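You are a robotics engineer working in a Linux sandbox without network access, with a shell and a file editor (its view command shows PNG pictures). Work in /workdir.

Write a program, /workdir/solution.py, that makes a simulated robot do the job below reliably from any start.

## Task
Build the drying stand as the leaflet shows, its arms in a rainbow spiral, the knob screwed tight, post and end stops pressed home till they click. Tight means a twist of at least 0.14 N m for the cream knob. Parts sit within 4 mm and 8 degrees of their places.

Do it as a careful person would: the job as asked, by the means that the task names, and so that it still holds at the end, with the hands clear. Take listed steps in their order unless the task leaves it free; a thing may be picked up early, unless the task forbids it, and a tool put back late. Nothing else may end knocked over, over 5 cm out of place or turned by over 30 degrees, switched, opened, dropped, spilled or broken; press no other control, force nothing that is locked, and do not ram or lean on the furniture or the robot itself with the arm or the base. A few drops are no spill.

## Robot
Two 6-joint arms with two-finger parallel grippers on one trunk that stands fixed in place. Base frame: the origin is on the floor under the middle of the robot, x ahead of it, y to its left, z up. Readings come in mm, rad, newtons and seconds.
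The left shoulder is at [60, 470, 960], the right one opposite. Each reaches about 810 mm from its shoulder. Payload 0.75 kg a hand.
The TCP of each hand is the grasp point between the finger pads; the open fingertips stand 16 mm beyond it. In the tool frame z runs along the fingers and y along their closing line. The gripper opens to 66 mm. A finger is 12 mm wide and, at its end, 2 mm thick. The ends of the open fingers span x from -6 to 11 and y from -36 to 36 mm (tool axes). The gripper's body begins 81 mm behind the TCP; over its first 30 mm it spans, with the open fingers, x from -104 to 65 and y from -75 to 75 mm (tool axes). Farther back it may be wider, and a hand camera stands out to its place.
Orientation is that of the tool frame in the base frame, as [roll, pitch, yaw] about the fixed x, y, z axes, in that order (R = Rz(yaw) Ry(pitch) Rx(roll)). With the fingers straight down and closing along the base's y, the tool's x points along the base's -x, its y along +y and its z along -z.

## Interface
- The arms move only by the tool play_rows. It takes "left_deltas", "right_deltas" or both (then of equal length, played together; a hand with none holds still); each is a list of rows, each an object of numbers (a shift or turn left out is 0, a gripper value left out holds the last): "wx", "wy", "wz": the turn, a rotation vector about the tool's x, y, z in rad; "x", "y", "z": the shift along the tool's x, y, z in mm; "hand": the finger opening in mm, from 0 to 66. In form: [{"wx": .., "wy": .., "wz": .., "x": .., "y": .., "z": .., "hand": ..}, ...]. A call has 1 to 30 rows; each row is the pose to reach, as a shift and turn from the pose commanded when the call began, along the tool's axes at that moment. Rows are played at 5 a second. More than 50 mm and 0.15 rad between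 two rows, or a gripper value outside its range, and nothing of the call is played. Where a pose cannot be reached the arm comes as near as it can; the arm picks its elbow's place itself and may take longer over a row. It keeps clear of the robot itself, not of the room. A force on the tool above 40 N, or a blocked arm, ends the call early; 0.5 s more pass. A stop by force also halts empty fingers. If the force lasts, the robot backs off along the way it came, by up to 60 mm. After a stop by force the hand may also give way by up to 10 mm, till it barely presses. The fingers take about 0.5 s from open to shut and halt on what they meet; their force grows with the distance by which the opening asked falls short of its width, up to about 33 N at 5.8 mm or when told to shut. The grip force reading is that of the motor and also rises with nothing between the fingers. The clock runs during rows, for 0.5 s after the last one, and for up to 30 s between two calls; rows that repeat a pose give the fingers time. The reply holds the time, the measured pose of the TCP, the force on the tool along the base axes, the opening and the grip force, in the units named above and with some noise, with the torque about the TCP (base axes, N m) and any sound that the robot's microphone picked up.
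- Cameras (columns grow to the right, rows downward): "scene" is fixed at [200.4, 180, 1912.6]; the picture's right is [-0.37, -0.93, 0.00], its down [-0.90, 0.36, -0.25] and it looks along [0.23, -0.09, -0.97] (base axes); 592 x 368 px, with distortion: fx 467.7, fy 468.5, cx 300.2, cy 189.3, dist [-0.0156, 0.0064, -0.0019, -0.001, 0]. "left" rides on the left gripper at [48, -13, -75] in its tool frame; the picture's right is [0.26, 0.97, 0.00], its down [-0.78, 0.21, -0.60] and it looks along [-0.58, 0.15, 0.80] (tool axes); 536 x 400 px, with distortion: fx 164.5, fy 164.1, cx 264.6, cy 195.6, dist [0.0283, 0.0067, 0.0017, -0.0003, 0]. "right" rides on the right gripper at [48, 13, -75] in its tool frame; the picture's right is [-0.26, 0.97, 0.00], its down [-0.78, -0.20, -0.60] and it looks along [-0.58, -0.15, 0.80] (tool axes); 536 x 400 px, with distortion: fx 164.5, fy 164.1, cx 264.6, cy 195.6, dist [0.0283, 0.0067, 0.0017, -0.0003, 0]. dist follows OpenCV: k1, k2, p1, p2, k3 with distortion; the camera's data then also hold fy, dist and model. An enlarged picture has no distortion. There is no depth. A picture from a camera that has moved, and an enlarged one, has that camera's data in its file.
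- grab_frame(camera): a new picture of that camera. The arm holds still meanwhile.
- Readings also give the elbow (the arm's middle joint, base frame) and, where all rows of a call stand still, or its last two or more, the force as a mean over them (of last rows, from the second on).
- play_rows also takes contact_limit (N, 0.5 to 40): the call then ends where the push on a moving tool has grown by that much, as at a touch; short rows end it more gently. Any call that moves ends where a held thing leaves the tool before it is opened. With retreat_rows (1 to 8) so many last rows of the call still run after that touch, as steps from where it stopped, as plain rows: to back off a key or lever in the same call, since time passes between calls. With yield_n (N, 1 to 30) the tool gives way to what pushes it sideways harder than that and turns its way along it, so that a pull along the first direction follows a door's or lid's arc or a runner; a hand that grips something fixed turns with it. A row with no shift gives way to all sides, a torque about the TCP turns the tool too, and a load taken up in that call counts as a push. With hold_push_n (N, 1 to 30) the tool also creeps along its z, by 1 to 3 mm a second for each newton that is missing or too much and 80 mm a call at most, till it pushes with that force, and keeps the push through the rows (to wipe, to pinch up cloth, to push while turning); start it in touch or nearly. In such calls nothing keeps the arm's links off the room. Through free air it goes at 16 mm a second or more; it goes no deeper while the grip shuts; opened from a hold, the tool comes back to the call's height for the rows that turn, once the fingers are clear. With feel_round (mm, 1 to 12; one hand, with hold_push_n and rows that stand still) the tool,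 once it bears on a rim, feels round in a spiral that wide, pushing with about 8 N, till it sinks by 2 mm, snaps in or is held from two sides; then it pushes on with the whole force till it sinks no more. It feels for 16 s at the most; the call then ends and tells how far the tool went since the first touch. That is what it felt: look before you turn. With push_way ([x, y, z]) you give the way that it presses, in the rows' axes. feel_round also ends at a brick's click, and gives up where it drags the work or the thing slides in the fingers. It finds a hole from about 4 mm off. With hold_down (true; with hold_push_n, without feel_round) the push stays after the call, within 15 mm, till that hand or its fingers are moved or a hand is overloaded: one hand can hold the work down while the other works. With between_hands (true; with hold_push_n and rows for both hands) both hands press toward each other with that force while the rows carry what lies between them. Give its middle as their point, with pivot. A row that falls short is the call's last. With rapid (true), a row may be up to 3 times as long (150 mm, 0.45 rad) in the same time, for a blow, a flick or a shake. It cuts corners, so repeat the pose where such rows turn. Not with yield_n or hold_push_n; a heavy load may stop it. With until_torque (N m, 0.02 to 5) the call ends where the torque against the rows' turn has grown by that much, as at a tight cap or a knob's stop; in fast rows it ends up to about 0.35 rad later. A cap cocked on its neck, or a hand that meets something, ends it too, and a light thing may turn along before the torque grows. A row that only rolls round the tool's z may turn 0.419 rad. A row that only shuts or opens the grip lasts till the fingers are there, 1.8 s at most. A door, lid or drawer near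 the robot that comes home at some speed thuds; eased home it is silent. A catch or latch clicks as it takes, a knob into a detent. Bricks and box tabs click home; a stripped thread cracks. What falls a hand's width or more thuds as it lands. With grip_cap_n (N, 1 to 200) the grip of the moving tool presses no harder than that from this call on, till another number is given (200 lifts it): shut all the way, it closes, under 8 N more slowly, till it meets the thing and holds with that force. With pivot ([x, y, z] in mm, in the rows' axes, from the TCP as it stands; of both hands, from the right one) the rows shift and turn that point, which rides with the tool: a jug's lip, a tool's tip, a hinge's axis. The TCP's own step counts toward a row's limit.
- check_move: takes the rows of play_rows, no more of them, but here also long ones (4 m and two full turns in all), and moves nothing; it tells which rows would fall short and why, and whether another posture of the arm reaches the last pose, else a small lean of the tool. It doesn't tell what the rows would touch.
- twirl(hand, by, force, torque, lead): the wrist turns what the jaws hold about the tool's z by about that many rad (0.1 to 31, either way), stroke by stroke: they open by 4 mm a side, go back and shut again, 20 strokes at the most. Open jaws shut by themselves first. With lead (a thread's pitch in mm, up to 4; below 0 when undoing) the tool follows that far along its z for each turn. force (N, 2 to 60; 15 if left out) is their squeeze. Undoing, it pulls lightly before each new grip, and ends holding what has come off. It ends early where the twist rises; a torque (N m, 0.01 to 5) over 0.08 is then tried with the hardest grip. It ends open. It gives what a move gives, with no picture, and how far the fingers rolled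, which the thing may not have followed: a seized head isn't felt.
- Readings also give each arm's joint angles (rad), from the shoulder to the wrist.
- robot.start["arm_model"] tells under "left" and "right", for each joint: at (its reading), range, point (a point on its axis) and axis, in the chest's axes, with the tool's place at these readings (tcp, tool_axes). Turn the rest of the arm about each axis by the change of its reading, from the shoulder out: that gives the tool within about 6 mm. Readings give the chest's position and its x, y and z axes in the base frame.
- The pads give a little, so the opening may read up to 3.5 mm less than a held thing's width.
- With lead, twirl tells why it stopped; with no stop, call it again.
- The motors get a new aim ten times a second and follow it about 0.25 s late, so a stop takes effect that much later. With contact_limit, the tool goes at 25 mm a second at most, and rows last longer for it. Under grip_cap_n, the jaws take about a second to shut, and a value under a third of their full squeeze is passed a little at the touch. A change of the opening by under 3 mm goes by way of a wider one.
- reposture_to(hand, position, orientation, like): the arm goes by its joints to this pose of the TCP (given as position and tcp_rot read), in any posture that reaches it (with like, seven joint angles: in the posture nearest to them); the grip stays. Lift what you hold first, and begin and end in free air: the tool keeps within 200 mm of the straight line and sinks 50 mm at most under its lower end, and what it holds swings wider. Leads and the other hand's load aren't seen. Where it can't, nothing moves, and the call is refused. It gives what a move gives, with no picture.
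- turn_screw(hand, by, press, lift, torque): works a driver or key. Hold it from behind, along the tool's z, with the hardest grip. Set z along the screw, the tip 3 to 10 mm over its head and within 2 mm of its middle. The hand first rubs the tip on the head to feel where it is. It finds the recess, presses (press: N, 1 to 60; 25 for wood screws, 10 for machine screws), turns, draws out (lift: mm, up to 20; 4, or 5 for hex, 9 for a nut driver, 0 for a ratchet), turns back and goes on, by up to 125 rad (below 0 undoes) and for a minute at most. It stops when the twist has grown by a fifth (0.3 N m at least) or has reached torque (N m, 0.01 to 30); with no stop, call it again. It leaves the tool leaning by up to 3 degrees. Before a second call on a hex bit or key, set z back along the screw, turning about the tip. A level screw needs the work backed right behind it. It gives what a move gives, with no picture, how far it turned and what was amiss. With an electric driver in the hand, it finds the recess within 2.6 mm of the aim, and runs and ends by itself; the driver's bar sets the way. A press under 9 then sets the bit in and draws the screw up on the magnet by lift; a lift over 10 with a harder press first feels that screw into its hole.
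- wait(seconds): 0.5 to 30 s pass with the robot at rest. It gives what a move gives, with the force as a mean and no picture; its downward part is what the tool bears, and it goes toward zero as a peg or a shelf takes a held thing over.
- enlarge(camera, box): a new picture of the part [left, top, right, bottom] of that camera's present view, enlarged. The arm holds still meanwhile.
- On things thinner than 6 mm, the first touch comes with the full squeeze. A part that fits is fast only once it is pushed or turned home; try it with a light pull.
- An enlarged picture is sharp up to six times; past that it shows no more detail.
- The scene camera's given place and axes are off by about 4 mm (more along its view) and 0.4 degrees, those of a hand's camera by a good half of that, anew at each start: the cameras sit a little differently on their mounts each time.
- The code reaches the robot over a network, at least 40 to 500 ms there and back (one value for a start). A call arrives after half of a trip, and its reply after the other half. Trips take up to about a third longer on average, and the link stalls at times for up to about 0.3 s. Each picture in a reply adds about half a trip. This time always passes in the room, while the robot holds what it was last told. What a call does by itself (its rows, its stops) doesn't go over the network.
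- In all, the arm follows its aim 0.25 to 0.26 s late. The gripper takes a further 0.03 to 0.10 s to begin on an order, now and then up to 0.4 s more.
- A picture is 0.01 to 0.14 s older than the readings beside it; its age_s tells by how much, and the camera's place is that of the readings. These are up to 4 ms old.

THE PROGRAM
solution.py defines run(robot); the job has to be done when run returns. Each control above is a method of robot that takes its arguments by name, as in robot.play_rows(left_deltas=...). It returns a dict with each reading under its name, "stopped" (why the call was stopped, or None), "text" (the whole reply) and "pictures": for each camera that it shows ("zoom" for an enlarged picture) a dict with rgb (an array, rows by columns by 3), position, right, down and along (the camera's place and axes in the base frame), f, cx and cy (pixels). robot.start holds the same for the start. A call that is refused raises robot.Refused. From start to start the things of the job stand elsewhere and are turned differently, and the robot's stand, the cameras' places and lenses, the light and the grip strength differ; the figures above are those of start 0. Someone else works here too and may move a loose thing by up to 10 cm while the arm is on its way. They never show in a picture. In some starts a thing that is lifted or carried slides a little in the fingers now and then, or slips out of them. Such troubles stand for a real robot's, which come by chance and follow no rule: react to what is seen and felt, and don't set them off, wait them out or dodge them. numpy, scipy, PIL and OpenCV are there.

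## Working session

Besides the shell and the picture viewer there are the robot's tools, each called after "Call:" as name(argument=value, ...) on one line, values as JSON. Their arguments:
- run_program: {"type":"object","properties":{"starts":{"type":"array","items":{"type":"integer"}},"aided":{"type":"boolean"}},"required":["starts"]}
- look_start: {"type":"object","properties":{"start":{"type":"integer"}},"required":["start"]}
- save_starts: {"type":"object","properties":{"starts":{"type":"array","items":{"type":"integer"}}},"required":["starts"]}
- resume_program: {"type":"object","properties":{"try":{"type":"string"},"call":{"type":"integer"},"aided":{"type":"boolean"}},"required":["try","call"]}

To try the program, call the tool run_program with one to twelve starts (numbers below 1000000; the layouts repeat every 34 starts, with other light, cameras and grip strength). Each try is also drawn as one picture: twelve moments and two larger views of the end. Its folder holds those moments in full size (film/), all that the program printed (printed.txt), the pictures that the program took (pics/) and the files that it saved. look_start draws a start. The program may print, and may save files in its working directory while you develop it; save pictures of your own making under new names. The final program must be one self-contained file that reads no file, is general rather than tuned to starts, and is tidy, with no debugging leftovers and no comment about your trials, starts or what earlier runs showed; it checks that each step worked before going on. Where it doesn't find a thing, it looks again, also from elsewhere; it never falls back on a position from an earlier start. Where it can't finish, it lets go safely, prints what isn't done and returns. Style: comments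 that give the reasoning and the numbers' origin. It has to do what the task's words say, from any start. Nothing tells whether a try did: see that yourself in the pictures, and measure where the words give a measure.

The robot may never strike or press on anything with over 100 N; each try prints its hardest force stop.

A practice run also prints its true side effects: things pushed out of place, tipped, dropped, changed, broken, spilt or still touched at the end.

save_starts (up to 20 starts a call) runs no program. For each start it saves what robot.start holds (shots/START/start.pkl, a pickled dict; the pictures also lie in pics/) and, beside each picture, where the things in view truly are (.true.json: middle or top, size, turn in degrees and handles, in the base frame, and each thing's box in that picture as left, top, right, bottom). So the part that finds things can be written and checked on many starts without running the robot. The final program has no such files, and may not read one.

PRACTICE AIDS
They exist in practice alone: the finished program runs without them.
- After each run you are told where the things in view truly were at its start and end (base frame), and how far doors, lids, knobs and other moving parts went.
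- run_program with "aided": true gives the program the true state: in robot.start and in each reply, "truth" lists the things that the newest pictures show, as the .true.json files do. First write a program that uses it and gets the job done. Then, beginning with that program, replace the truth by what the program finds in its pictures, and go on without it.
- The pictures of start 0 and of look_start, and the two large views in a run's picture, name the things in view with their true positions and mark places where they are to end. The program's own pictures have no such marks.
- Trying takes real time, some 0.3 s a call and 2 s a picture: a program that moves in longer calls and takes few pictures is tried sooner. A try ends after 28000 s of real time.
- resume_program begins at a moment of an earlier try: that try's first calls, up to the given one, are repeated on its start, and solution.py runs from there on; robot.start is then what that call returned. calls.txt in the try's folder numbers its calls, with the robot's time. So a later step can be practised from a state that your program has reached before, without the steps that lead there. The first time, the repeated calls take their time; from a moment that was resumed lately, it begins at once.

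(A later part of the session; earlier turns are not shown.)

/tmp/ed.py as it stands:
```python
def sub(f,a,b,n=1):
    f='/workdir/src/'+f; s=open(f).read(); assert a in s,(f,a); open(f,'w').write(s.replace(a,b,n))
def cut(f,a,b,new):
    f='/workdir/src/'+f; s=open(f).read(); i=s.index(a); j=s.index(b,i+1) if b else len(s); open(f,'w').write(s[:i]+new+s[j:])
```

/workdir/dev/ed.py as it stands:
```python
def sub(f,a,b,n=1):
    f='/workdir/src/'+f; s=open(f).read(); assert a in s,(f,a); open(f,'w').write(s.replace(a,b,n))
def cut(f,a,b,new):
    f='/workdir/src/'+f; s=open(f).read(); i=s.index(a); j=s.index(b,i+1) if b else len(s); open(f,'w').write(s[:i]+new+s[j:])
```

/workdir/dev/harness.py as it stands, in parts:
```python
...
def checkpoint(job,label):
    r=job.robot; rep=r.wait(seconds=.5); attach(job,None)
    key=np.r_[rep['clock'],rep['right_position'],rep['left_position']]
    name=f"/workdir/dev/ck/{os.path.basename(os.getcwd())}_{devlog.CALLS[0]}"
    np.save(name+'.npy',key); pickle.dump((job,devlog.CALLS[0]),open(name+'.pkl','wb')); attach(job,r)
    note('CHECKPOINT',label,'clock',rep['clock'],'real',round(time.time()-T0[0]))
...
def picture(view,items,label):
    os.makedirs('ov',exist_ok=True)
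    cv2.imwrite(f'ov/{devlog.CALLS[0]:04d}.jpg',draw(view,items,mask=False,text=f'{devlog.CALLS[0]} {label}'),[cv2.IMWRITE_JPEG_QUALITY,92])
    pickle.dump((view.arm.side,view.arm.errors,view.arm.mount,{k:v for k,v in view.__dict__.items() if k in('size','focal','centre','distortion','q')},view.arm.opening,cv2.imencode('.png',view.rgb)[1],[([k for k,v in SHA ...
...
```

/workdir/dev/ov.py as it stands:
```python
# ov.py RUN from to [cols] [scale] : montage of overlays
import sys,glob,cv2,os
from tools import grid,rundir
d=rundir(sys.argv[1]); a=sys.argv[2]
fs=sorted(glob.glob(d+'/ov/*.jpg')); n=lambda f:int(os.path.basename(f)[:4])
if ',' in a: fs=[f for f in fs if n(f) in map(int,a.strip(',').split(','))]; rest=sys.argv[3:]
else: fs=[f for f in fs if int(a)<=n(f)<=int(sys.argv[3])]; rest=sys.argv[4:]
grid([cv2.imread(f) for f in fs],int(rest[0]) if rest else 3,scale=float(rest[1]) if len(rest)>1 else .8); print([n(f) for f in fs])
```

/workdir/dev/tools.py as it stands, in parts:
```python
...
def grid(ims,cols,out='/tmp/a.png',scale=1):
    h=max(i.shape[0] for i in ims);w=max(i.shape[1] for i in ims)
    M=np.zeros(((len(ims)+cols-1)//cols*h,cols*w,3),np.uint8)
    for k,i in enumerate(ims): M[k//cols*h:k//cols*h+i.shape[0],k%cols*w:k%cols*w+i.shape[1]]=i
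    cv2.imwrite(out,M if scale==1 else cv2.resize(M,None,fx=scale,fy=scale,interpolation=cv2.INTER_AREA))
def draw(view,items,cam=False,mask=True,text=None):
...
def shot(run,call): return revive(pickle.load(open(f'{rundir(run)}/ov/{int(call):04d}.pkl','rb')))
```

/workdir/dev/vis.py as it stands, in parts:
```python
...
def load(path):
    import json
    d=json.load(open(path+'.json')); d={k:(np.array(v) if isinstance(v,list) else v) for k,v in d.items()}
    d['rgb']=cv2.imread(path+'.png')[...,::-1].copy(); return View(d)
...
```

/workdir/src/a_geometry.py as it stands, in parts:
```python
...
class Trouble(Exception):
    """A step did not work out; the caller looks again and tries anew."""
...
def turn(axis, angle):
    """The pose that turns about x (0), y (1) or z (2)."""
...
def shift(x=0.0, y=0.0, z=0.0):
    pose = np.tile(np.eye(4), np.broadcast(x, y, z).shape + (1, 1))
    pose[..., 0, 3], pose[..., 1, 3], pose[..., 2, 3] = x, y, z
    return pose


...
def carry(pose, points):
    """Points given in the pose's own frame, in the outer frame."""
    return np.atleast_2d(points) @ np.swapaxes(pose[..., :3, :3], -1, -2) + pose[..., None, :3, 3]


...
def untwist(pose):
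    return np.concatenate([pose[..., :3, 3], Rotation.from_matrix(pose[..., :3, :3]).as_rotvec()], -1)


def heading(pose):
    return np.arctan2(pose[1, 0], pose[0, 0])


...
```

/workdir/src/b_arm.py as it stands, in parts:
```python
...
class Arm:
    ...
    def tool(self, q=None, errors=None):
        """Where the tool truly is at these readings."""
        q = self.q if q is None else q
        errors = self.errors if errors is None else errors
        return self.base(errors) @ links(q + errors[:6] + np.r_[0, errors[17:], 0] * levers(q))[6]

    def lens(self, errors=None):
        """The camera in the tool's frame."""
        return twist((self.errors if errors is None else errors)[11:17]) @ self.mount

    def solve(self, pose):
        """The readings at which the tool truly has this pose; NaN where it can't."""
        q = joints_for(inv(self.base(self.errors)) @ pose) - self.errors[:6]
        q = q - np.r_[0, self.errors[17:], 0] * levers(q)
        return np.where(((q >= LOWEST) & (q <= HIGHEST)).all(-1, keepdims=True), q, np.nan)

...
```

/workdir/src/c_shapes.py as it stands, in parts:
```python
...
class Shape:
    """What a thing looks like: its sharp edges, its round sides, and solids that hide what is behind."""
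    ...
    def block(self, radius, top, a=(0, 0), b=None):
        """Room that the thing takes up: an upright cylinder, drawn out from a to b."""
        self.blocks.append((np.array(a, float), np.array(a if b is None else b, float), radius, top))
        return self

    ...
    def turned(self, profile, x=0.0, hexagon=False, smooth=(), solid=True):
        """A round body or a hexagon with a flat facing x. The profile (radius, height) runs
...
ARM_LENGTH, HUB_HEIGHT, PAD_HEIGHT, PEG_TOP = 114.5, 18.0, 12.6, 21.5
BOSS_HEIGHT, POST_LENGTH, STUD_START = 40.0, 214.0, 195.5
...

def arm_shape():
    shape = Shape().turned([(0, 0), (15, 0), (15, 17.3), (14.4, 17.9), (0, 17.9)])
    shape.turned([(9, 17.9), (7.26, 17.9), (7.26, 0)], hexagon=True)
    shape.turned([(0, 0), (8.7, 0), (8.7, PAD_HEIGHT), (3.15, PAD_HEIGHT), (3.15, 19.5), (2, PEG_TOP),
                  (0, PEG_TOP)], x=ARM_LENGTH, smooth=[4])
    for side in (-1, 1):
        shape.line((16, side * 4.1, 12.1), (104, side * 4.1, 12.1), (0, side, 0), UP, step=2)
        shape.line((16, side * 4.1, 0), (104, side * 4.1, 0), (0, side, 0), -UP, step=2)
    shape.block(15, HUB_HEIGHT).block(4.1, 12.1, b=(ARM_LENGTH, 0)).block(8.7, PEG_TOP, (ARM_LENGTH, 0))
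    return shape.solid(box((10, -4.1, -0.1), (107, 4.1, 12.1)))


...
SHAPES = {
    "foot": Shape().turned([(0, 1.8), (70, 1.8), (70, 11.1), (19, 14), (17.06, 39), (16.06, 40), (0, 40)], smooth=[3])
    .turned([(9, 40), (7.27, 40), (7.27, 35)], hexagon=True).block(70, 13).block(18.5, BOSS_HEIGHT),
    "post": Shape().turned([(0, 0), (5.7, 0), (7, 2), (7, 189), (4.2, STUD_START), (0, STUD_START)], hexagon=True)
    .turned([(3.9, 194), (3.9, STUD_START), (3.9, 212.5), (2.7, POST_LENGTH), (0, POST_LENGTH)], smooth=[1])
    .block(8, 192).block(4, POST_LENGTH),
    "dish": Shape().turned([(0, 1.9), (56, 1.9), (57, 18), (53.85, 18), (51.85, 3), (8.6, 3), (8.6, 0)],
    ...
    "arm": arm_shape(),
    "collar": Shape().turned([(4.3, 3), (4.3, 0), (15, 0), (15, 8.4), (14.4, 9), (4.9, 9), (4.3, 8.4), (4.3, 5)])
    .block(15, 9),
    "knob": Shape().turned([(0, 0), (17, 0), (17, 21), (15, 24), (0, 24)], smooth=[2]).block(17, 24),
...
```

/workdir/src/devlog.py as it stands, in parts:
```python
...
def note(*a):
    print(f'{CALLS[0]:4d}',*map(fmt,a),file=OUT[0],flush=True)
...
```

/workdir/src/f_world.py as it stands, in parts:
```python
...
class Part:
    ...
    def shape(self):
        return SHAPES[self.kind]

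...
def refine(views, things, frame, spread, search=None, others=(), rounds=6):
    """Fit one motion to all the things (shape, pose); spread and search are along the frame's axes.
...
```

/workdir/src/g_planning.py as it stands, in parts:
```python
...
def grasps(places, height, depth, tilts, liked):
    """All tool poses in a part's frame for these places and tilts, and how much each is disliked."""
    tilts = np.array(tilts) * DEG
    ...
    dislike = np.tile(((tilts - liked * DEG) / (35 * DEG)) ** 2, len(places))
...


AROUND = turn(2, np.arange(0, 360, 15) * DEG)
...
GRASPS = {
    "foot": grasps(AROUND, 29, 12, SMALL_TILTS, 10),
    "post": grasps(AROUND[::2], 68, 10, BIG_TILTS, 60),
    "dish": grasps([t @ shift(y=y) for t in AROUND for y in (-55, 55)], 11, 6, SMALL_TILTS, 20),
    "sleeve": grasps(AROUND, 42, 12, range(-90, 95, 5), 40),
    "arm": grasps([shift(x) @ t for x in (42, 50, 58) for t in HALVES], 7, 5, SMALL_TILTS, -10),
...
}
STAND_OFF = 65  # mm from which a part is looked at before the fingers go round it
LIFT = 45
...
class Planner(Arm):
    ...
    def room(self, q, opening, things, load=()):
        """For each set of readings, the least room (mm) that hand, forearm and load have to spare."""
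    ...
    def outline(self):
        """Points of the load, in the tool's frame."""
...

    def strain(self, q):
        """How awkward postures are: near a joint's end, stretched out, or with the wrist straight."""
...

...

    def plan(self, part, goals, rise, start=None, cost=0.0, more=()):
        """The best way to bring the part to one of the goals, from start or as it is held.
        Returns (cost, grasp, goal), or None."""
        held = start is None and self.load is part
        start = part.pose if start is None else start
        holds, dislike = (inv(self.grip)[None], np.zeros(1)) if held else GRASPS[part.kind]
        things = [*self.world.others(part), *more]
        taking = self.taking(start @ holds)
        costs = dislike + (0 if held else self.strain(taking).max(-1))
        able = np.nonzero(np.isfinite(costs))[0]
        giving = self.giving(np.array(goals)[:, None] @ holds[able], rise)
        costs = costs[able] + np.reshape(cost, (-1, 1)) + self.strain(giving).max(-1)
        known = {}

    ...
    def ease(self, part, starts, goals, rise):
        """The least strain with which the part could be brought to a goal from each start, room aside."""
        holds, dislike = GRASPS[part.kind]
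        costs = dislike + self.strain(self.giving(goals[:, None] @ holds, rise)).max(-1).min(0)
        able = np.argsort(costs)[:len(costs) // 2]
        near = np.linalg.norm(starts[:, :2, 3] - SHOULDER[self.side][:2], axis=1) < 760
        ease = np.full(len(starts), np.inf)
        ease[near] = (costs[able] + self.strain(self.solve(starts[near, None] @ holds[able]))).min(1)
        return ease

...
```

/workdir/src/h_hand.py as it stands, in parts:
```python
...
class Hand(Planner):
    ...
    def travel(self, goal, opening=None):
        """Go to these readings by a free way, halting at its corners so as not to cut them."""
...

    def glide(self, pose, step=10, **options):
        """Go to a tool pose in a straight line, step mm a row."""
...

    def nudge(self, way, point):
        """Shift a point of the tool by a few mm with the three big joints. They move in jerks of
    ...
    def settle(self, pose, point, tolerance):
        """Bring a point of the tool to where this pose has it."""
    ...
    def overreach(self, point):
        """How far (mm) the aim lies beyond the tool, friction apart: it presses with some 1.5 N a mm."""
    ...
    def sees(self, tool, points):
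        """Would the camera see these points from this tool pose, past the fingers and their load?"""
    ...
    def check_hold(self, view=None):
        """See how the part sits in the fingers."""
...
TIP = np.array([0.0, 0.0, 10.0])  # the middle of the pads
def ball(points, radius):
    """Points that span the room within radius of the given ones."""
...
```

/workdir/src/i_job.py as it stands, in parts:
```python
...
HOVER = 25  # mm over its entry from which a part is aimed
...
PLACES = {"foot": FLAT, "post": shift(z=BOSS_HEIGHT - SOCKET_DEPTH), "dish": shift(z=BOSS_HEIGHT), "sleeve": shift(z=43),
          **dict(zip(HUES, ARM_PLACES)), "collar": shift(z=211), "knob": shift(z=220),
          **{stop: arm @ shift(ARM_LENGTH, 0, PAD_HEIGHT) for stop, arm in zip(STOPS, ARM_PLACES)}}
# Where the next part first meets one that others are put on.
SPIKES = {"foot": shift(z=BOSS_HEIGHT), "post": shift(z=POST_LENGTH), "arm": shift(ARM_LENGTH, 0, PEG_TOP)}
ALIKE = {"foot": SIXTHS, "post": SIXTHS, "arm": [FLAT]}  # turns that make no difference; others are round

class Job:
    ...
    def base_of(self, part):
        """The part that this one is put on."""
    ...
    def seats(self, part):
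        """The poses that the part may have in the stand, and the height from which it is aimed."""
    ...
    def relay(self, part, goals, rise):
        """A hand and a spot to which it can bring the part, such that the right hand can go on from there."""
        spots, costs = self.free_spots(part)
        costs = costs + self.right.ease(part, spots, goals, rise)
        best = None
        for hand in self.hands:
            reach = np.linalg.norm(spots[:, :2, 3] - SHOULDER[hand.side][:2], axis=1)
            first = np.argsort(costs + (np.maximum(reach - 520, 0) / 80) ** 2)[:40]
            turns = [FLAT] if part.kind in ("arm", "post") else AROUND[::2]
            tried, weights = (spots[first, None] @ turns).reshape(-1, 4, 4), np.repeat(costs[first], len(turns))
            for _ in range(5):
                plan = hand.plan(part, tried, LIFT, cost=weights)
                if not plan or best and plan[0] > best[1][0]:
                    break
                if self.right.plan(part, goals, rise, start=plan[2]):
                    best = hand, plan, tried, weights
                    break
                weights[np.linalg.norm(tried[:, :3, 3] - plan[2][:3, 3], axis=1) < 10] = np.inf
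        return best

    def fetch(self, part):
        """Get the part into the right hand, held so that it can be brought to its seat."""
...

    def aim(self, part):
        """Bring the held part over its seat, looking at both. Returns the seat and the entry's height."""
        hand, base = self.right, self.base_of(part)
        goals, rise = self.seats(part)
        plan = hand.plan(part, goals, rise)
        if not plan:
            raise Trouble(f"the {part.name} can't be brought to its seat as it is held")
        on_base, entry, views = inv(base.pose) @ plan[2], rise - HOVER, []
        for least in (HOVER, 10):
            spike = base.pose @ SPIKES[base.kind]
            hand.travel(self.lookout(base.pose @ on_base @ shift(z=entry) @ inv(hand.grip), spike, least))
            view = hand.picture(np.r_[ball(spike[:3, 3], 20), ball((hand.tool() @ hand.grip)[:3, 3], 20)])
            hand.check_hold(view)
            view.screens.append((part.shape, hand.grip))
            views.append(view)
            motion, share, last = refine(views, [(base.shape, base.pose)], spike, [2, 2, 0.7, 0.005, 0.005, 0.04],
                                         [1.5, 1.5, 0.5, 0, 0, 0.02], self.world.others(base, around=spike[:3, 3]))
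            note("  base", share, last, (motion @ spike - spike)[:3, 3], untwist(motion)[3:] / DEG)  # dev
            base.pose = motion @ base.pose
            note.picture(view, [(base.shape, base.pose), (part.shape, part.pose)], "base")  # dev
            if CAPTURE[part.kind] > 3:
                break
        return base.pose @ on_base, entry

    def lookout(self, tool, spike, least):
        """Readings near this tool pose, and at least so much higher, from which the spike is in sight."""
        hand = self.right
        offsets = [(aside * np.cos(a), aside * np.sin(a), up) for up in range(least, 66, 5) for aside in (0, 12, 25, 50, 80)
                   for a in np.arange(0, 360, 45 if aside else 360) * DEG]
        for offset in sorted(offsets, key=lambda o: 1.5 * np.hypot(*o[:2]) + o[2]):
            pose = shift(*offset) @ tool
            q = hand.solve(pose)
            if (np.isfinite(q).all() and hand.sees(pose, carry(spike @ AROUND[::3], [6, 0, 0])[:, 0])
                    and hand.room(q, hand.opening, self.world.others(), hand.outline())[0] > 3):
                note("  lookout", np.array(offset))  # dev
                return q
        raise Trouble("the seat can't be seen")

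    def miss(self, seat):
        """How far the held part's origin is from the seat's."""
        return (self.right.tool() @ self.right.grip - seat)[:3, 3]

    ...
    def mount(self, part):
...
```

```bash
cd /workdir/dev; W=400 ./lg 026 0 999 'move\|settle\|look_at\|socket\|enter \|closed' | head -190
```

```text
 226 RESUMED /workdir/dev/ck/025_start0_226.npy 0.40
 227 ['stopped', 'text', 'taken', 'pictures'] taken
 227 MOUNT dish
 228 CHECKPOINT dish held clock 331.10 real 2
 228   lookout [0.0 25.0 55.0]
 230   hold dish 0.81 [-0.0 -0.1 0.1 0.0 -0.1 0.0] 2.90
 230   base 0.60 0.60 [-1.3 0.2 2.1] [0.2 -0.3 0.7]
 237    lower [-0.2 -1.4 175.7] [-0.4 0.4 -2.2] [0.6 -0.7 1.0]
 238    lower [0.2 -1.6 164.3] [-0.3 0.3 -2.6] [-0.3 0.0 2.6]
 239    lower [0.0 -0.3 136.2] [0.1 -0.1 -2.0] [0.5 0.4 2.1]
 240    lower [-0.0 -0.7 99.0] [0.1 1.0 -2.7] [0.8 -0.1 1.9]
 241    lower [0.8 0.0 60.5] [-0.8 -0.2 -1.6] [0.6 -1.0 1.9]
 242    lower [0.8 0.1 21.8] [-0.4 0.2 -1.4] [-0.1 -0.5 2.3]
 243    lower [0.4 -0.2 -2.3] [-0.4 0.2 -1.1] [0.1 -0.2 1.9]
 247   seated [0.2 -0.1 -2.4 -0.3 -0.2 0.1]
 247 MOUNT sleeve
 247 fetch sleeve None ('left', np.float64(0.7))
 262   hold sleeve 0.73 [0.1 1.0 -1.0 0.2 -0.5 -0.2] 24.50
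 264   hold sleeve 0.74 [0.1 -0.0 -0.1 -0.1 0.0 -0.0] 24.50
 269 fetch sleeve 2.06 None
 279   hold sleeve 0.85 [0.2 0.4 0.5 -0.2 0.6 0.2] 23.80
 280 CHECKPOINT sleeve held clock 417.10 real 62
 280   lookout [0.0 0.0 25.0]
 283   hold sleeve 0.90 [0.5 0.0 -0.2 -0.0 -0.8 -0.0] 23.80
 283   base 0.58 0.58 [-1.5 3.6 0.1] [-0.3 -0.1 0.2]
 288    lower [-0.8 0.6 169.6] [-0.3 -0.7 -1.0] [1.1 -0.4 1.5]
 289    lower [0.7 0.5 156.5] [-1.1 0.0 -2.0] [0.2 -0.6 2.4]
 290    lower [1.1 -0.7 125.1] [-0.5 0.3 -0.6] [0.8 -0.5 1.7]
 291    lower [1.2 0.5 83.9] [-0.6 0.1 -0.5] [0.9 -0.6 2.2]
 292    lower [1.2 0.2 42.6] [-0.6 0.2 -0.3] [2.3 0.2 2.9]
 293    lower [0.2 -0.4 2.4] [1.0 0.6 0.4] [-1.6 -2.0 1.9]
 294    lower [0.9 0.2 -3.0] [-0.4 -0.1 -0.1] [0.5 -0.6 4.0]
 298   seated [-1.0 -0.3 -2.5 0.0 -0.4 -3.2]
 298 MOUNT red
 298 fetch red 0.25 None
 308   hold red 0.87 [-0.9 0.0 0.4 -0.4 0.4 0.2] 7.90
 309 CHECKPOINT red held clock 466.20 real 100
 309   lookout [25.0 0.0 25.0]
 312   hold red 0.84 [-0.1 0.7 -0.2 0.4 0.1 -0.4] 7.90
 312   base 0.59 0.59 [1.9 -1.1 0.3] [0.2 0.6 -0.8]
 319    lower [-0.7 -1.5 107.9] [-0.2 0.4 0.0] [5.9 0.4 -0.6]
 320    lower [0.5 -1.3 93.2] [-1.1 -0.1 -1.2] [1.3 -1.6 2.4]
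 321    lower [0.5 -1.1 62.7] [-0.3 -0.0 -0.1] [1.0 -0.6 1.5]
 322    lower [0.9 -1.4 23.9] [-0.6 0.4 -1.3] [1.5 -0.2 1.7]
 323    lower [1.0 -1.5 -1.9] [-0.4 -0.1 -1.0] [1.3 -0.3 3.0]
 327   seated [-1.8 -0.1 -1.8 0.4 2.5 0.3]
 327 MOUNT orange
 327 fetch orange None ('left', np.float64(2.0))
 339   hold orange 0.69 [0.9 0.3 -0.0 -1.0 -0.5 -0.4] 7.90
 342   hold orange 0.71 [0.1 0.2 -0.1 1.6 -0.1 0.8] 7.90
 347 fetch orange 0.97 None
 358   hold orange 0.76 [-0.0 0.3 0.8 0.3 0.4 0.2] 7.90
 359 CHECKPOINT orange held clock 552.50 real 163
 359   lookout [-0.0 -50.0 25.0]
 361   hold orange 0.38 [1.1 0.0 5.3 1.0 -1.9 -0.4] 7.90
 361   base 0.71 0.71 [-3.1 -1.0 0.9] [-0.2 -0.6 0.5]
 369    lower [-1.8 -0.6 90.1] [-0.1 0.0 -1.4] [1.0 -0.6 2.8]
 370    lower [0.0 -0.1 78.3] [-0.9 0.1 -2.9] [0.6 -0.6 4.4]
 371    lower [2.1 0.6 50.6] [-1.8 0.2 -2.6] [1.2 0.2 2.2]
 372    lower [2.3 0.5 13.1] [-2.4 0.2 -3.9] [1.7 -0.3 2.9]
 373    lower [2.4 0.6 -0.4] [-3.2 0.0 -4.5] [3.2 -0.1 1.8]
 377   seated [-1.8 -1.0 -2.3 1.1 1.1 0.0]
 377 MOUNT yellow
 377 fetch yellow 0.35 None
 386   hold yellow 0.81 [2.3 0.2 1.1 1.1 0.2 0.5] 7.90
 387 CHECKPOINT yellow held clock 594.60 real 197
 387   lookout [50.0 0.0 30.0]
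 390   hold yellow 0.85 [1.7 0.5 -2.5 -1.6 -2.8 -0.6] 7.90
 390   base 0.67 0.67 [2.4 -0.9 -1.0] [0.4 0.1 -0.2]
 398    lower [-0.5 -0.2 73.7] [0.0 0.0 -0.2] [5.8 -0.1 0.3]
 399    lower [-0.7 0.4 61.3] [-0.0 -0.0 -2.1] [0.7 0.0 3.0]
 400    lower [-0.2 0.3 33.4] [-0.3 -0.1 -2.3] [1.0 -0.3 1.8]
 401    lower [0.0 0.3 1.3] [-0.9 -0.2 -4.9] [-1.3 0.1 4.6]
 405   seated [-0.6 -0.0 -0.4 1.2 2.7 0.3]
 405 MOUNT green
 405 fetch green None ('left', np.float64(2.3))
 416   hold green 0.67 [1.4 0.7 0.0 0.4 -0.1 0.3] 7.90
 418   hold green 0.67 [0.9 -1.5 0.0 -3.6 -0.9 -0.7] 7.90
 423 fetch green 1.07 None
 434   hold green 0.84 [0.3 1.4 1.4 0.9 0.6 -0.6] 7.90
 435 CHECKPOINT green held clock 673.20 real 259
 435   lookout [-12.0 0.0 40.0]
 437   hold green 0.84 [-0.1 -1.6 -0.2 -0.8 0.1 1.3] 7.90
 437   base 0.64 0.64 [0.9 -1.0 -0.3] [0.1 0.3 0.3]
 445    lower [0.5 -1.0 52.9] [-0.3 -0.1 1.4] [6.9 -2.5 -0.4]
 446    lower [1.0 1.0 39.7] [-0.6 -0.1 -0.8] [0.5 -0.2 1.5]
 447    lower [1.2 0.9 11.7] [-0.6 0.2 -2.4] [0.0 -0.2 1.0]
 448    lower [1.1 1.0 -1.2] [-0.5 -0.1 -1.8] [0.4 0.0 2.8]
 452   seated [-0.7 0.3 -0.2 0.6 1.7 -0.2]
 452 MOUNT blue
 452 fetch blue 0.45 None
 461   hold blue 0.83 [0.8 1.1 1.6 1.2 2.4 -0.7] 7.90
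 462 CHECKPOINT blue held clock 711.00 real 293
 462   lookout [-25.0 0.0 25.0]
 464   hold blue 0.80 [0.3 -1.2 -1.7 0.3 -1.9 2.0] 7.90
 464   base 0.67 0.67 [-0.4 2.1 0.4] [-0.8 -0.2 -0.4]
 471    lower [-0.2 0.6 35.6] [-0.5 -0.0 1.8] [7.0 -1.7 0.3]
 472    lower [1.1 0.4 22.3] [-1.2 0.2 -2.2] [0.3 0.1 1.8]
 473    lower [1.7 -0.0 -2.2] [-1.5 0.2 -3.0] [-0.7 0.1 2.5]
 477   seated [0.5 -0.1 -1.3 0.1 0.6 0.2]
 477 MOUNT purple
 477 fetch purple None ('left', np.float64(2.1))
 488   hold purple 0.66 [1.0 0.5 -0.2 -0.3 -0.4 0.3] 7.90
 491   hold purple 0.67 [0.1 -1.1 -0.1 -0.4 -0.2 0.5] 7.90
 496 fetch purple 0.98 None
 511   hold purple 0.83 [0.8 1.2 0.6 0.8 0.9 0.4] 7.90
 512 CHECKPOINT purple held clock 789.00 real 354
 512   lookout [-0.0 -25.0 25.0]
 515   hold purple 0.87 [-0.1 -0.4 -0.1 -0.5 0.0 0.2] 7.90
 515   base 0.61 0.61 [0.7 0.2 1.1] [0.0 0.4 0.3]
 524    lower [0.2 0.4 18.7] [-0.1 0.1 1.7] [8.1 0.8 1.7]
 525    lower [1.2 0.4 7.1] [-1.1 0.1 -2.5] [0.5 0.7 2.8]
 526    lower [0.8 0.1 0.3] [-0.2 0.2 -3.3] [0.9 0.5 2.2]
 530   seated [0.3 -0.1 -1.0 2.2 1.2 0.8]
 530 MOUNT collar
 530 fetch collar 1.40 None
 540   hold collar 0.63 [-0.6 0.1 1.1 0.3 -0.8 -0.2] 28.40
 541 CHECKPOINT collar held clock 829.60 real 388
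 541   lookout [0.0 0.0 25.0]
 543   hold collar 0.71 [-0.0 -0.1 0.2 0.0 -0.1 -0.0] 28.40
 543   base 0.67 0.67 [-3.3 0.5 -0.5] [-0.2 -0.6 -0.6]
 543   lookout [0.0 0.0 20.0]
 545   hold collar 0.69 [-0.0 -0.0 0.1 0.0 -0.0 0.0] 28.40
 545   base 0.63 0.60 [0.1 -0.0 -0.3] [0.2 -0.3 2.6]
 554    lower [2.5 -0.9 5.8] [-2.2 0.2 -3.3] [1.0 -0.5 1.9]
 555    lower [3.1 -0.9 -1.2] [-1.9 0.8 -2.9] [0.2 -0.3 2.7]
 559   seated [5.6 1.5 -4.0 -3.5 5.1 18.4]
 559 END real 409 clock 851.70
```

```bash
cd /workdir/dev; python3 ov.py 026 230,283,312,327,361,390,543,545,559, 3 .8
```

```text
[230, 283, 312, 327, 361, 390, 543, 545, 559]
```

View /tmp/a.png

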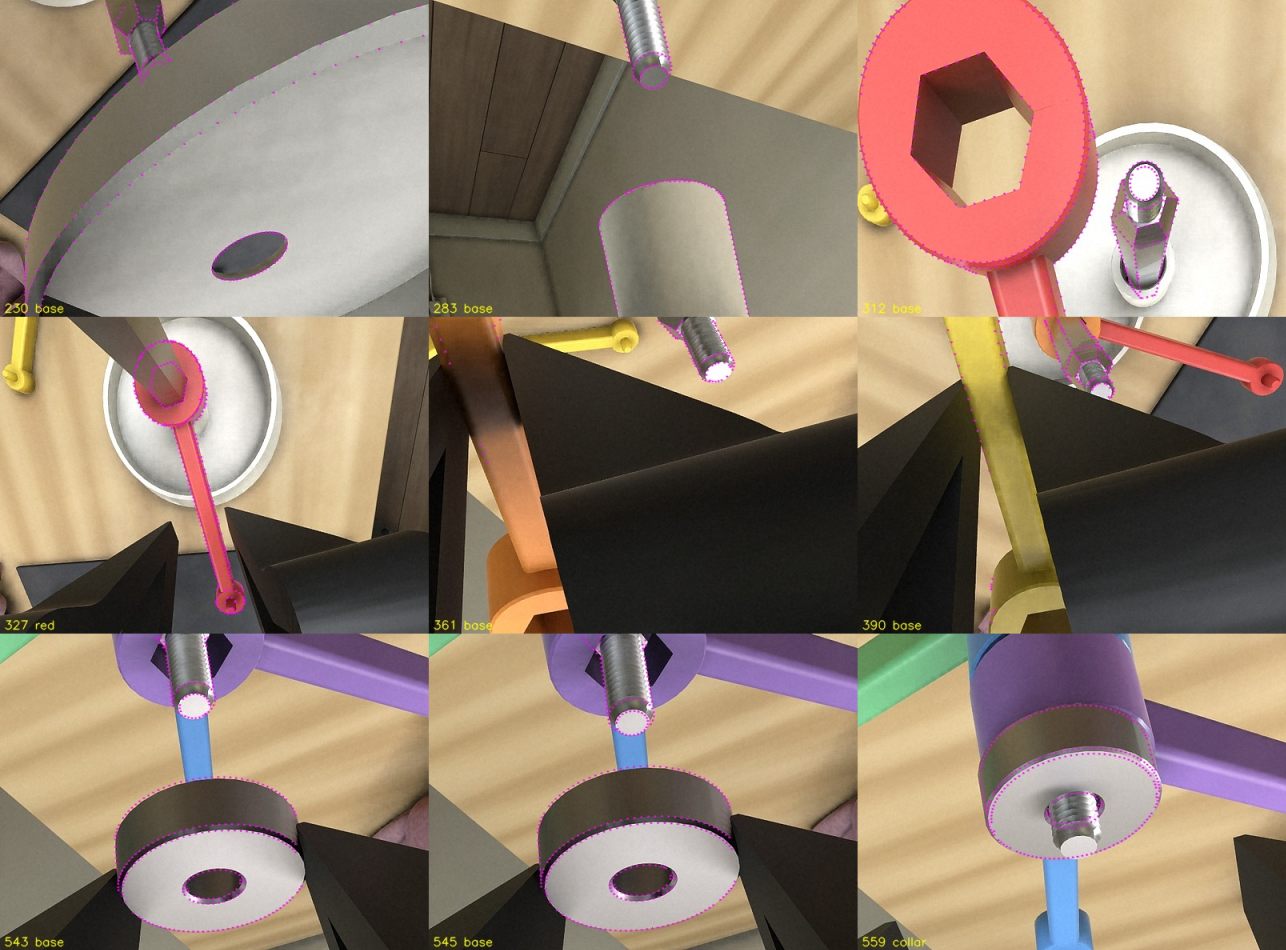

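```bash
cd /workdir/dev; W=200 ./lg 026 545 556 'move' ; python3 - <<'E'
from tools import *
ims=[]
for c in (545,559):
    v,it=shot('026',c); ims+= [v.rgb[...,::-1],draw(v,it,mask=False)]
grid(ims,2,scale=1.3)
import json
d=json.load(open(sorted(glob.glob('/workdir/shots/0/**/*scene*.true.json',recursive=True))[0]))
for t in (d if isinstance(d,list) else d.get('things',d)): print({k:v for k,v in t.items() if k in('name','size','size_mm')} if isinstance(t,dict) else t)
E
```

```text
 545   hold collar 0.69 [-0.0 -0.0 0.1 0.0 -0.0 0.0] 28.40
 545   base 0.63 0.60 [0.1 -0.0 -0.3] [0.2 -0.3 2.6]
 546    enter [1.1 -0.2 4.7] [-0.7 0.1 -0.9] [0.6 -0.4 1.7]
 547    enter [0.9 -0.5 4.3] [-1.2 0.1 -1.8] [0.6 0.6 2.1]
 548    enter [-0.3 -1.3 1.1] [-0.4 0.9 -0.3] [-1.1 -1.0 1.1]
 549    enter [-1.3 1.3 0.1] [0.0 0.0 0.0] [-0.6 0.5 0.7]
 550    enter [0.1 0.7 0.8] [-0.1 -0.7 -0.0] [-4.5 0.7 -1.1]
 551    enter [0.1 -0.7 -0.6] [0.1 -0.0 0.0] [-3.5 0.8 -1.4]
 552    enter [1.0 -0.7 -2.3] [0.0 0.2 0.0] [-3.0 -0.1 0.2]
 553    enter [1.2 -0.1 -3.6] [-0.2 0.4 -0.1] [-2.8 -0.3 2.1]
 554    lower [2.5 -0.9 5.8] [-2.2 0.2 -3.3] [1.0 -0.5 1.9]
 555    lower [3.1 -0.9 -1.2] [-1.9 0.8 -2.9] [0.2 -0.3 2.7]
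{'name': 'cream stand foot', 'size': [140.0, 140.0, 40.0]}
{'name': 'white drip dish', 'size': [114.0, 114.0, 18.0]}
{'name': 'white sleeve', 'size': [26.0, 26.0, 60.0]}
{'name': 'red stand arm', 'size': [138.0, 32.0, 22.0]}
{'name': 'orange stand arm', 'size': [138.0, 32.0, 22.0]}
{'name': 'yellow stand arm', 'size': [138.0, 32.0, 22.0]}
{'name': 'green stand arm', 'size': [138.0, 32.0, 22.0]}
{'name': 'blue stand arm', 'size': [138.0, 32.0, 22.0]}
{'name': 'purple stand arm', 'size': [138.0, 32.0, 22.0]}
{'name': 'steel collar', 'size': [30.0, 30.0, 9.0]}
{'name': 'steel post', 'size': [14.0, 16.0, 214.0]}
{'name': 'white end stop', 'size': [19.0, 19.0, 20.0]}
{'name': 'white end stop', 'size': [19.0, 19.0, 20.0]}
{'name': 'white end stop', 'size': [19.0, 19.0, 20.0]}
{'name': 'white end stop', 'size': [19.0, 19.0, 20.0]}
{'name': 'white end stop', 'size': [19.0, 19.0, 20.0]}
```

View /tmp/a.png

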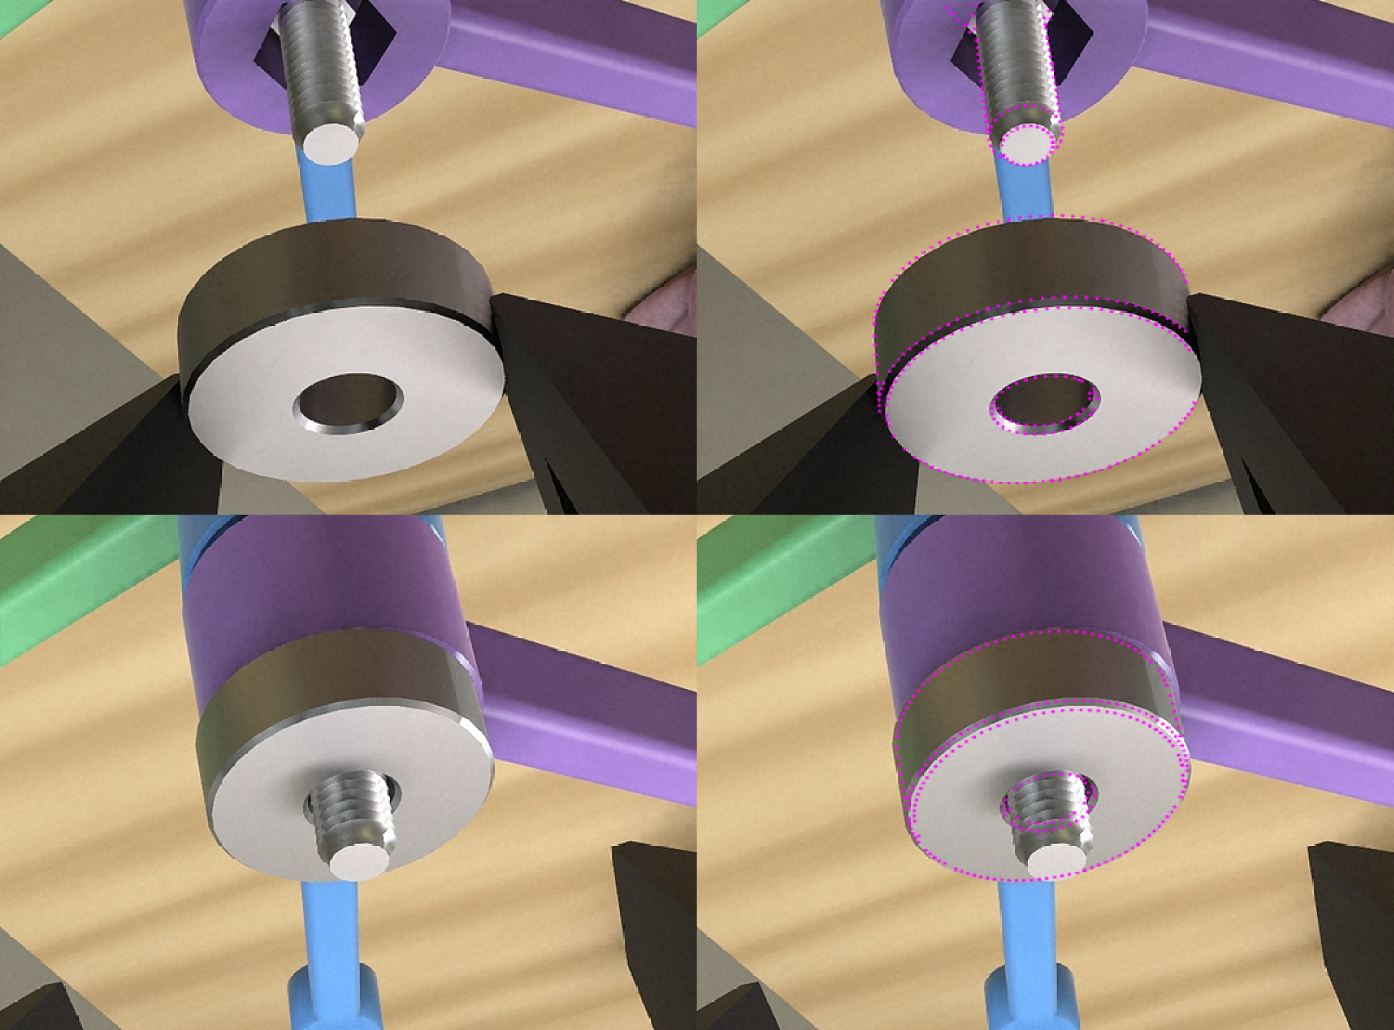

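```bash
cd /workdir/dev; cat > /tmp/e.py <<'E'
from ed import *
sub('c_shapes.py','''Shape().turned([(4.3, 3), (4.3, 0), (15, 0), (15, 8.4), (14.4, 9), (4.9, 9), (4.3, 8.4), (4.3, 5)])
    .block(15, 9),''','''Shape().turned([(4.5, 3), (4.5, 0.6), (5.1, 0), (14.4, 0), (15, 0.6), (15, 8.4), (14.4, 9), (5.1, 9),
                              (4.5, 8.4), (4.5, 5)]).block(15, 9),''')
sub('c_shapes.py','''    .turned([(3.9, 194), (3.9, STUD_START), (3.9, 212.5), (2.7, POST_LENGTH), (0, POST_LENGTH)], smooth=[1])
    .block(8, 192).block(4, POST_LENGTH),''','''    .turned(STUD, smooth=[1]).block(8, 192).block(4, POST_LENGTH),
    "stud": Shape().turned(STUD, smooth=[1]),
    "peg": Shape().turned(PEG, x=ARM_LENGTH, smooth=[4]),''')
sub('c_shapes.py','''    shape.turned([(0, 0), (8.7, 0), (8.7, PAD_HEIGHT), (3.15, PAD_HEIGHT), (3.15, 19.5), (2, PEG_TOP),
                  (0, PEG_TOP)], x=ARM_LENGTH, smooth=[4])
''','''    shape.turned(PEG, x=ARM_LENGTH, smooth=[4])
''')
sub('c_shapes.py','''

def arm_shape''','''STUD = [(4, 194), (4, STUD_START), (4, 212.8), (2.9, POST_LENGTH), (0, POST_LENGTH)]
PEG = [(0, 0), (8.7, 0), (8.7, PAD_HEIGHT), (3.15, PAD_HEIGHT), (3.15, 19.5), (2, PEG_TOP), (0, PEG_TOP)]


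def arm_shape''')
# grasps: a second dislike for the seat
sub('g_planning.py','''STAND_OFF = 65''','''# At the stand, the knob is turned by the wrist's roll, and the camera has to see under a stop.
SEATING = {**GRASPS, "knob": grasps(AROUND, 14, 11, [0], 0), "stop": grasps(AROUND, 11, 8, range(0, 45, 5), 15)}
STAND_OFF = 65''')
sub('g_planning.py','''np.zeros(1)) if held else GRASPS[part.kind]''','''np.zeros(1)) if held else (SEATING if seating else GRASPS)[part.kind]''')
sub('g_planning.py','''start=None, cost=0.0, more=()):''','''start=None, cost=0.0, more=(), seating=True):''')
sub('g_planning.py','''        holds, dislike = GRASPS[part.kind]
        costs = dislike + self.strain(self.giving''','''        holds, dislike = SEATING[part.kind]
        costs = dislike + self.strain(self.giving''')
sub('i_job.py','plan = hand.plan(part, tried, LIFT, cost=weights)','plan = hand.plan(part, tried, LIFT, cost=weights, seating=False)')
sub('i_job.py','''SPIKES = {"foot": shift(z=BOSS_HEIGHT), "post": shift(z=POST_LENGTH), "arm": shift(ARM_LENGTH, 0, PEG_TOP)}''',
'''SPIKES = {"foot": shift(z=BOSS_HEIGHT), "post": shift(z=POST_LENGTH), "arm": shift(ARM_LENGTH, 0, PEG_TOP)}
SPIKE_SHAPES = {"foot": SHAPES["socket"], "post": SHAPES["stud"], "arm": SHAPES["peg"]}''')
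cut('i_job.py','    def aim(self','    def miss(','''    def aim(self, part):
        """Bring the held part over its seat, looking at both. Returns the seat and the entry's height.

        The readings are off by 2 mm up here, differently in each posture. So the spike is measured
        anew, in two pictures from the posture in which the part will be put on."""
        hand, base = self.right, self.base_of(part)
        goals, rise = self.seats(part)
        plan = hand.plan(part, goals, rise)
        if not plan:
            raise Trouble(f"the {part.name} can't be brought to its seat as it is held")
        seat, entry, spike = plan[2], rise - HOVER, base.pose @ SPIKES[base.kind]
        others, views, motion = self.world.others(base, around=spike[:3, 3]), [], np.eye(4)
        for q in self.lookouts(seat @ shift(z=entry) @ inv(hand.grip), spike):
            hand.travel(q)
            hand.check_hold()
            views.append(hand.picture(ball((motion @ spike)[:3, 3], 14 if views else 24)))
            views[-1].screens.append((part.shape, hand.grip))
            if len(views) == 1:
                motion, share, last = refine(views, [(base.shape, base.pose)], spike, [4, 4, 1, 0.003, 0.003, 0.03],
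                                             [3, 3, 0.5, 0, 0, 0.01], others)
            else:
                motion, share, last = refine(views, [(SPIKE_SHAPES[base.kind], motion @ base.pose)], spike,
                                             [3, 3, 3, 1e-4, 1e-4, 0.02 if part.kind == "post" else 1e-4],
                                             [1, 1, 1, 0, 0, 0], others, 8) , 0, 0
                motion, share, last = motion[0] @ first, *motion[1:]
            first = motion
            note("  base", share, last, (motion @ spike - spike)[:3, 3], untwist(motion)[3:] / DEG)  # dev
            note.picture(views[-1], [(base.shape, motion @ base.pose)], "base")  # dev
        return shift(*(motion @ spike - spike)[:3, 3]) @ seat, entry

    def lookouts(self, tool, spike):
        """Readings for two pictures of the spike, a little above this tool pose; the nearer comes last."""
        hand, chosen = self.right, []
        offsets = np.array([(aside * np.cos(a), aside * np.sin(a), up) for up in range(12, 70, 7) for aside in (0, 12, 25, 40, 55, 80)
                            for a in np.arange(0, 360, 30 if aside else 360) * DEG])
        costs = 1.5 * np.hypot(*offsets[:, :2].T) + offsets[:, 2]
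        rim = carry(spike @ AROUND[::3], [7, 0, 0])[:, 0]
        for _ in range(2):
            for offset in offsets[np.argsort(costs)]:
                pose = shift(*offset) @ tool
                q = hand.solve(pose)
                if (np.isfinite(q).all() and hand.sees(pose, rim)
                        and hand.room(q, hand.opening, self.world.others(), hand.outline())[0] > 3):
                    break
            else:
                raise Trouble("the seat can't be seen")
            note("  lookout", offset)  # dev
            chosen.insert(0, q)
            # The other picture is to be taken some 40 mm across the line of sight from this one.
            sight = (pose @ hand.lens() - spike)[:3, 3]
            across = np.linalg.norm(np.cross(offsets - offset, sight), axis=1) / np.linalg.norm(sight)
            costs = costs + 6 * np.maximum(40 - across, 0)
        return chosen

''')
E
python3 /tmp/e.py
cat > script.py <<'E'
from harness import *
def script(job):
    P=job.parts; R=job.right
    if P['collar'].state!='fitted':
        P['foot'].pose=shift(*P['foot'].pose[:2,3],730)@turn(2,heading(P['foot'].pose))
        h=np.round((heading(P['post'].pose)-heading(P['foot'].pose))/(60*DEG))*60*DEG
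        k=np.round((heading(P['red'].pose)-heading(P['foot'].pose))/(60*DEG))*60*DEG
        for n in list(PLACES)[1:10]: P[n].pose=P['foot'].pose@turn(2,k)@PLACES[n]
        job.mount(P['collar'])
    part=P['knob']
    job.fetch(part); note.checkpoint(job,'knob held')
    seat,entry=job.aim(part); job.temp=seat,entry
    R.glide(seat@shift(z=entry+3.5)@inv(R.grip),5)
    R.settle(seat@shift(z=entry+2)@inv(R.grip),R.grip[:3,3],.6)
    note.checkpoint(job,'knob aimed')
    for k in range(5):
        m=job.miss(seat@shift(z=entry)); note('down',m,R.overreach(TIP),R.force)
        if R.overreach(TIP)[2]<-4: break
        R.nudge(-np.r_[m[:2],2.5],R.grip[:3,3])
    note.picture(R.picture(ball(R.tool()[:3,3],40)),[],'')
    note.checkpoint(job,'knob on')
E
```

```text
(no output)
```

Call:
resume_program(try="026_start0", call=541)

```text
start 0: the program ran to its end; ended at 871 s after 33 calls; force stops 0; side effects: none; picture: runs/027_start0/film.png
truly, at the start (base frame, mm): cream stand foot middle [545.0, 40.0, 756.0], turned -90.0 degrees; white drip dish middle [549.0, 419.0, 745.0], turned 91.0 degrees; white sleeve middle [566.0, 222.0, 766.0], turned -96.0 degrees; red stand arm middle [445.0, -230.0, 747.0], turned -90.0 degrees; orange stand arm middle [371.0, 400.0, 747.0], turned 90.0 degrees; yellow stand arm middle [510.0, -230.0, 747.0], turned -90.0 degrees; green stand arm middle [458.0, 178.0, 747.0], turned -179.0 degrees; blue stand arm middle [374.0, -164.0, 747.0], turned -86.0 degrees; purple stand arm middle [445.0, 310.0, 747.0], turned 90.0 degrees; steel collar middle [581.0, -85.0, 740.0], turned -52.0 degrees; steel post middle [380.0, 33.0, 755.0], turned 176.0 degrees; white end stop middle [585.0, -160.0,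 746.0], turned -90.0 degrees; white end stop middle [585.0, -210.0, 746.0], turned -90.0 degrees; white end stop middle [585.0, -260.0, 746.0], turned -90.0 degrees; white end stop middle [645.0, -160.0, 746.0], turned -90.0 degrees; white end stop middle [645.0, -210.0, 746.0], turned -90.0 degrees
truly, at the end (base frame, mm): cream stand foot middle [469.0, -508.0, 750.0], turned -80.0 degrees; white drip dish middle [470.0, -508.0, 779.0], turned 15.0 degrees; white sleeve middle [470.0, -507.0, 803.0], turned 70.0 degrees; red stand arm middle [460.0, -454.0, 844.0], turned 100.0 degrees; orange stand arm middle [418.0, -489.0, 861.0], turned 160.0 degrees; green stand arm middle [479.0, -562.0, 897.0], turned -80.0 degrees; blue stand arm middle [521.0, -527.0, 914.0], turned -20.0 degrees; purple stand arm middle [512.0, -473.0, 931.0], turned 39.0 degrees; steel collar middle [470.0, -508.0, 947.0], turned -108.0 degrees; white end stop middle [585.0, -160.0, 746.0], turned -90.0 degrees; white end stop middle [585.0, -210.0, 746.0], turned -90.0 degrees; white end stop middle [585.0, -260.0, 746.0], turned -90.0 degrees; white end stop middle [645.0, -160.0, 746.0], turned -90.0 degrees; white end stop middle [645.0, -210.0, 746.0], turned -90.0 degrees; white end stop middle [603.0, -297.0, 746.0], turned 123.0 degrees; cream knob middle [645.0, -335.0, 747.0], turned -90.0 degrees
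EXC Trouble('the knob is not where it was')
```

```bash
cd /workdir/dev; W=200 ./lg 027 0 999 'move\|settle' | head -100; python3 ov.py 027 0 999 5 .5
```

```text
 541 RESUMED /workdir/dev/ck/026_start0_541.npy 0.50
 542 CHECKPOINT collar held clock 830.80 real 1
 542   lookout [0.0 0.0 19.0]
 542   lookout [-20.0 -34.6 12.0]
 544   hold collar 0.84 [0.3 0.1 -0.4 0.1 0.3 -0.1] 28.40
 545   base 0.64 0.64 [-2.0 -0.1 0.6] [0.1 -0.2 0.4]
 547   hold collar 0.85 [0.0 0.0 -0.0 0.0 -0.0 -0.0] 28.40
 548   base 0.57 0.53 [-1.3 -0.1 0.1] [0.1 -0.2 0.4]
 549    enter [0.9 -1.1 4.3] [-0.5 0.5 -1.0] [0.4 -1.0 2.9]
 550    enter [0.2 -0.5 2.3] [-0.1 0.8 -0.1] [1.3 -0.6 1.3]
 551    enter [0.1 1.1 1.5] [-0.1 0.1 -1.2] [0.5 0.9 2.5]
 552    enter [0.1 0.1 1.3] [-0.1 -0.4 -0.0] [0.0 0.0 0.8]
 553    enter [0.8 -0.2 1.6] [-1.2 0.1 -1.9] [-0.5 0.2 1.6]
 554    enter [-1.1 0.6 0.3] [-0.0 -0.2 0.0] [3.0 -0.2 -0.1]
 555    enter [-0.3 0.9 0.2] [0.0 -0.7 0.2] [-4.3 1.1 -0.4]
 556    enter [0.2 -0.8 0.3] [-0.0 -0.3 -0.0] [-4.3 0.0 -1.0]
 557    enter [0.8 1.2 0.4] [-0.1 1.4 -0.1] [-1.6 -0.8 -0.7]
 558    enter [0.8 1.8 0.6] [-0.4 0.1 -0.5] [4.9 -0.9 -0.4]
 559    enter [0.4 2.1 0.9] [-0.6 -1.7 -0.5] [5.0 0.7 -1.4]
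 560    enter [0.1 -0.0 0.9] [-0.1 -0.9 0.0] [3.3 0.1 -1.0]
 561    enter [-0.8 0.1 -1.4] [-0.1 -0.6 -0.0] [-2.0 1.3 1.0]
 562    enter [0.2 0.1 -1.1] [-0.4 0.0 -0.4] [-3.1 1.3 -0.4]
 563    enter [0.2 -0.3 -1.5] [-0.6 0.0 -1.9] [-3.2 -0.3 2.2]
 564    enter [-0.3 -0.1 -5.2] [0.0 0.4 -0.0] [-4.0 0.6 -1.4]
 565    lower [0.6 0.1 3.6] [-0.7 -0.4 -2.2] [-0.8 0.4 3.6]
 566    lower [1.2 0.5 -0.1] [-0.9 -0.4 -2.9] [-0.2 -0.2 4.8]
 570   look_at collar 0.82 0.82 [0.1 -0.0 0.9] [-1.4 4.7 0.1]
 570   seated [-0.1 -0.3 0.9 -3.9 3.0 0.1]
 570 fetch knob None ('right', np.float64(0.5))
 572   look_at knob 0.67 0.67 [6.7 -0.1 -8.7] [-0.4 -3.9 0.1]
 574   look_at knob 0.52 0.43 [-0.5 -0.1 2.0] [0.6 -1.4 -9.8]
 574 Traceback (most recent call last):
  File "/workdir/dev/harness.py", line 49, in run
    import script; script.script(job)
  File "/workdir/dev/script.py", line 11, in script
    job.fetch(part); note.checkpoint(job,'knob held')
  File "/workdir/src/i_job.py", line 159, in fetch
    self.shift_part(part, *relay)
  File "/workdir/src/i_job.py", line 164, in shift_part
    hand.take(part, plan[1])
  File "/workdir/src/h_hand.py", line 143, in take
    self.grab(part, grasp)
  File "/workdir/src/h_hand.py", line 129, in grab
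    self.look_at(part, views, 1.5)
  File "/workdir/src/h_hand.py", line 120, in look_at
    raise Trouble(f"the {part.name} is not where it was")
a_geometry.Trouble: the knob is not where it was
 574 END real 45 clock 871.00
[544, 545, 547, 548, 570, 572, 574]
```

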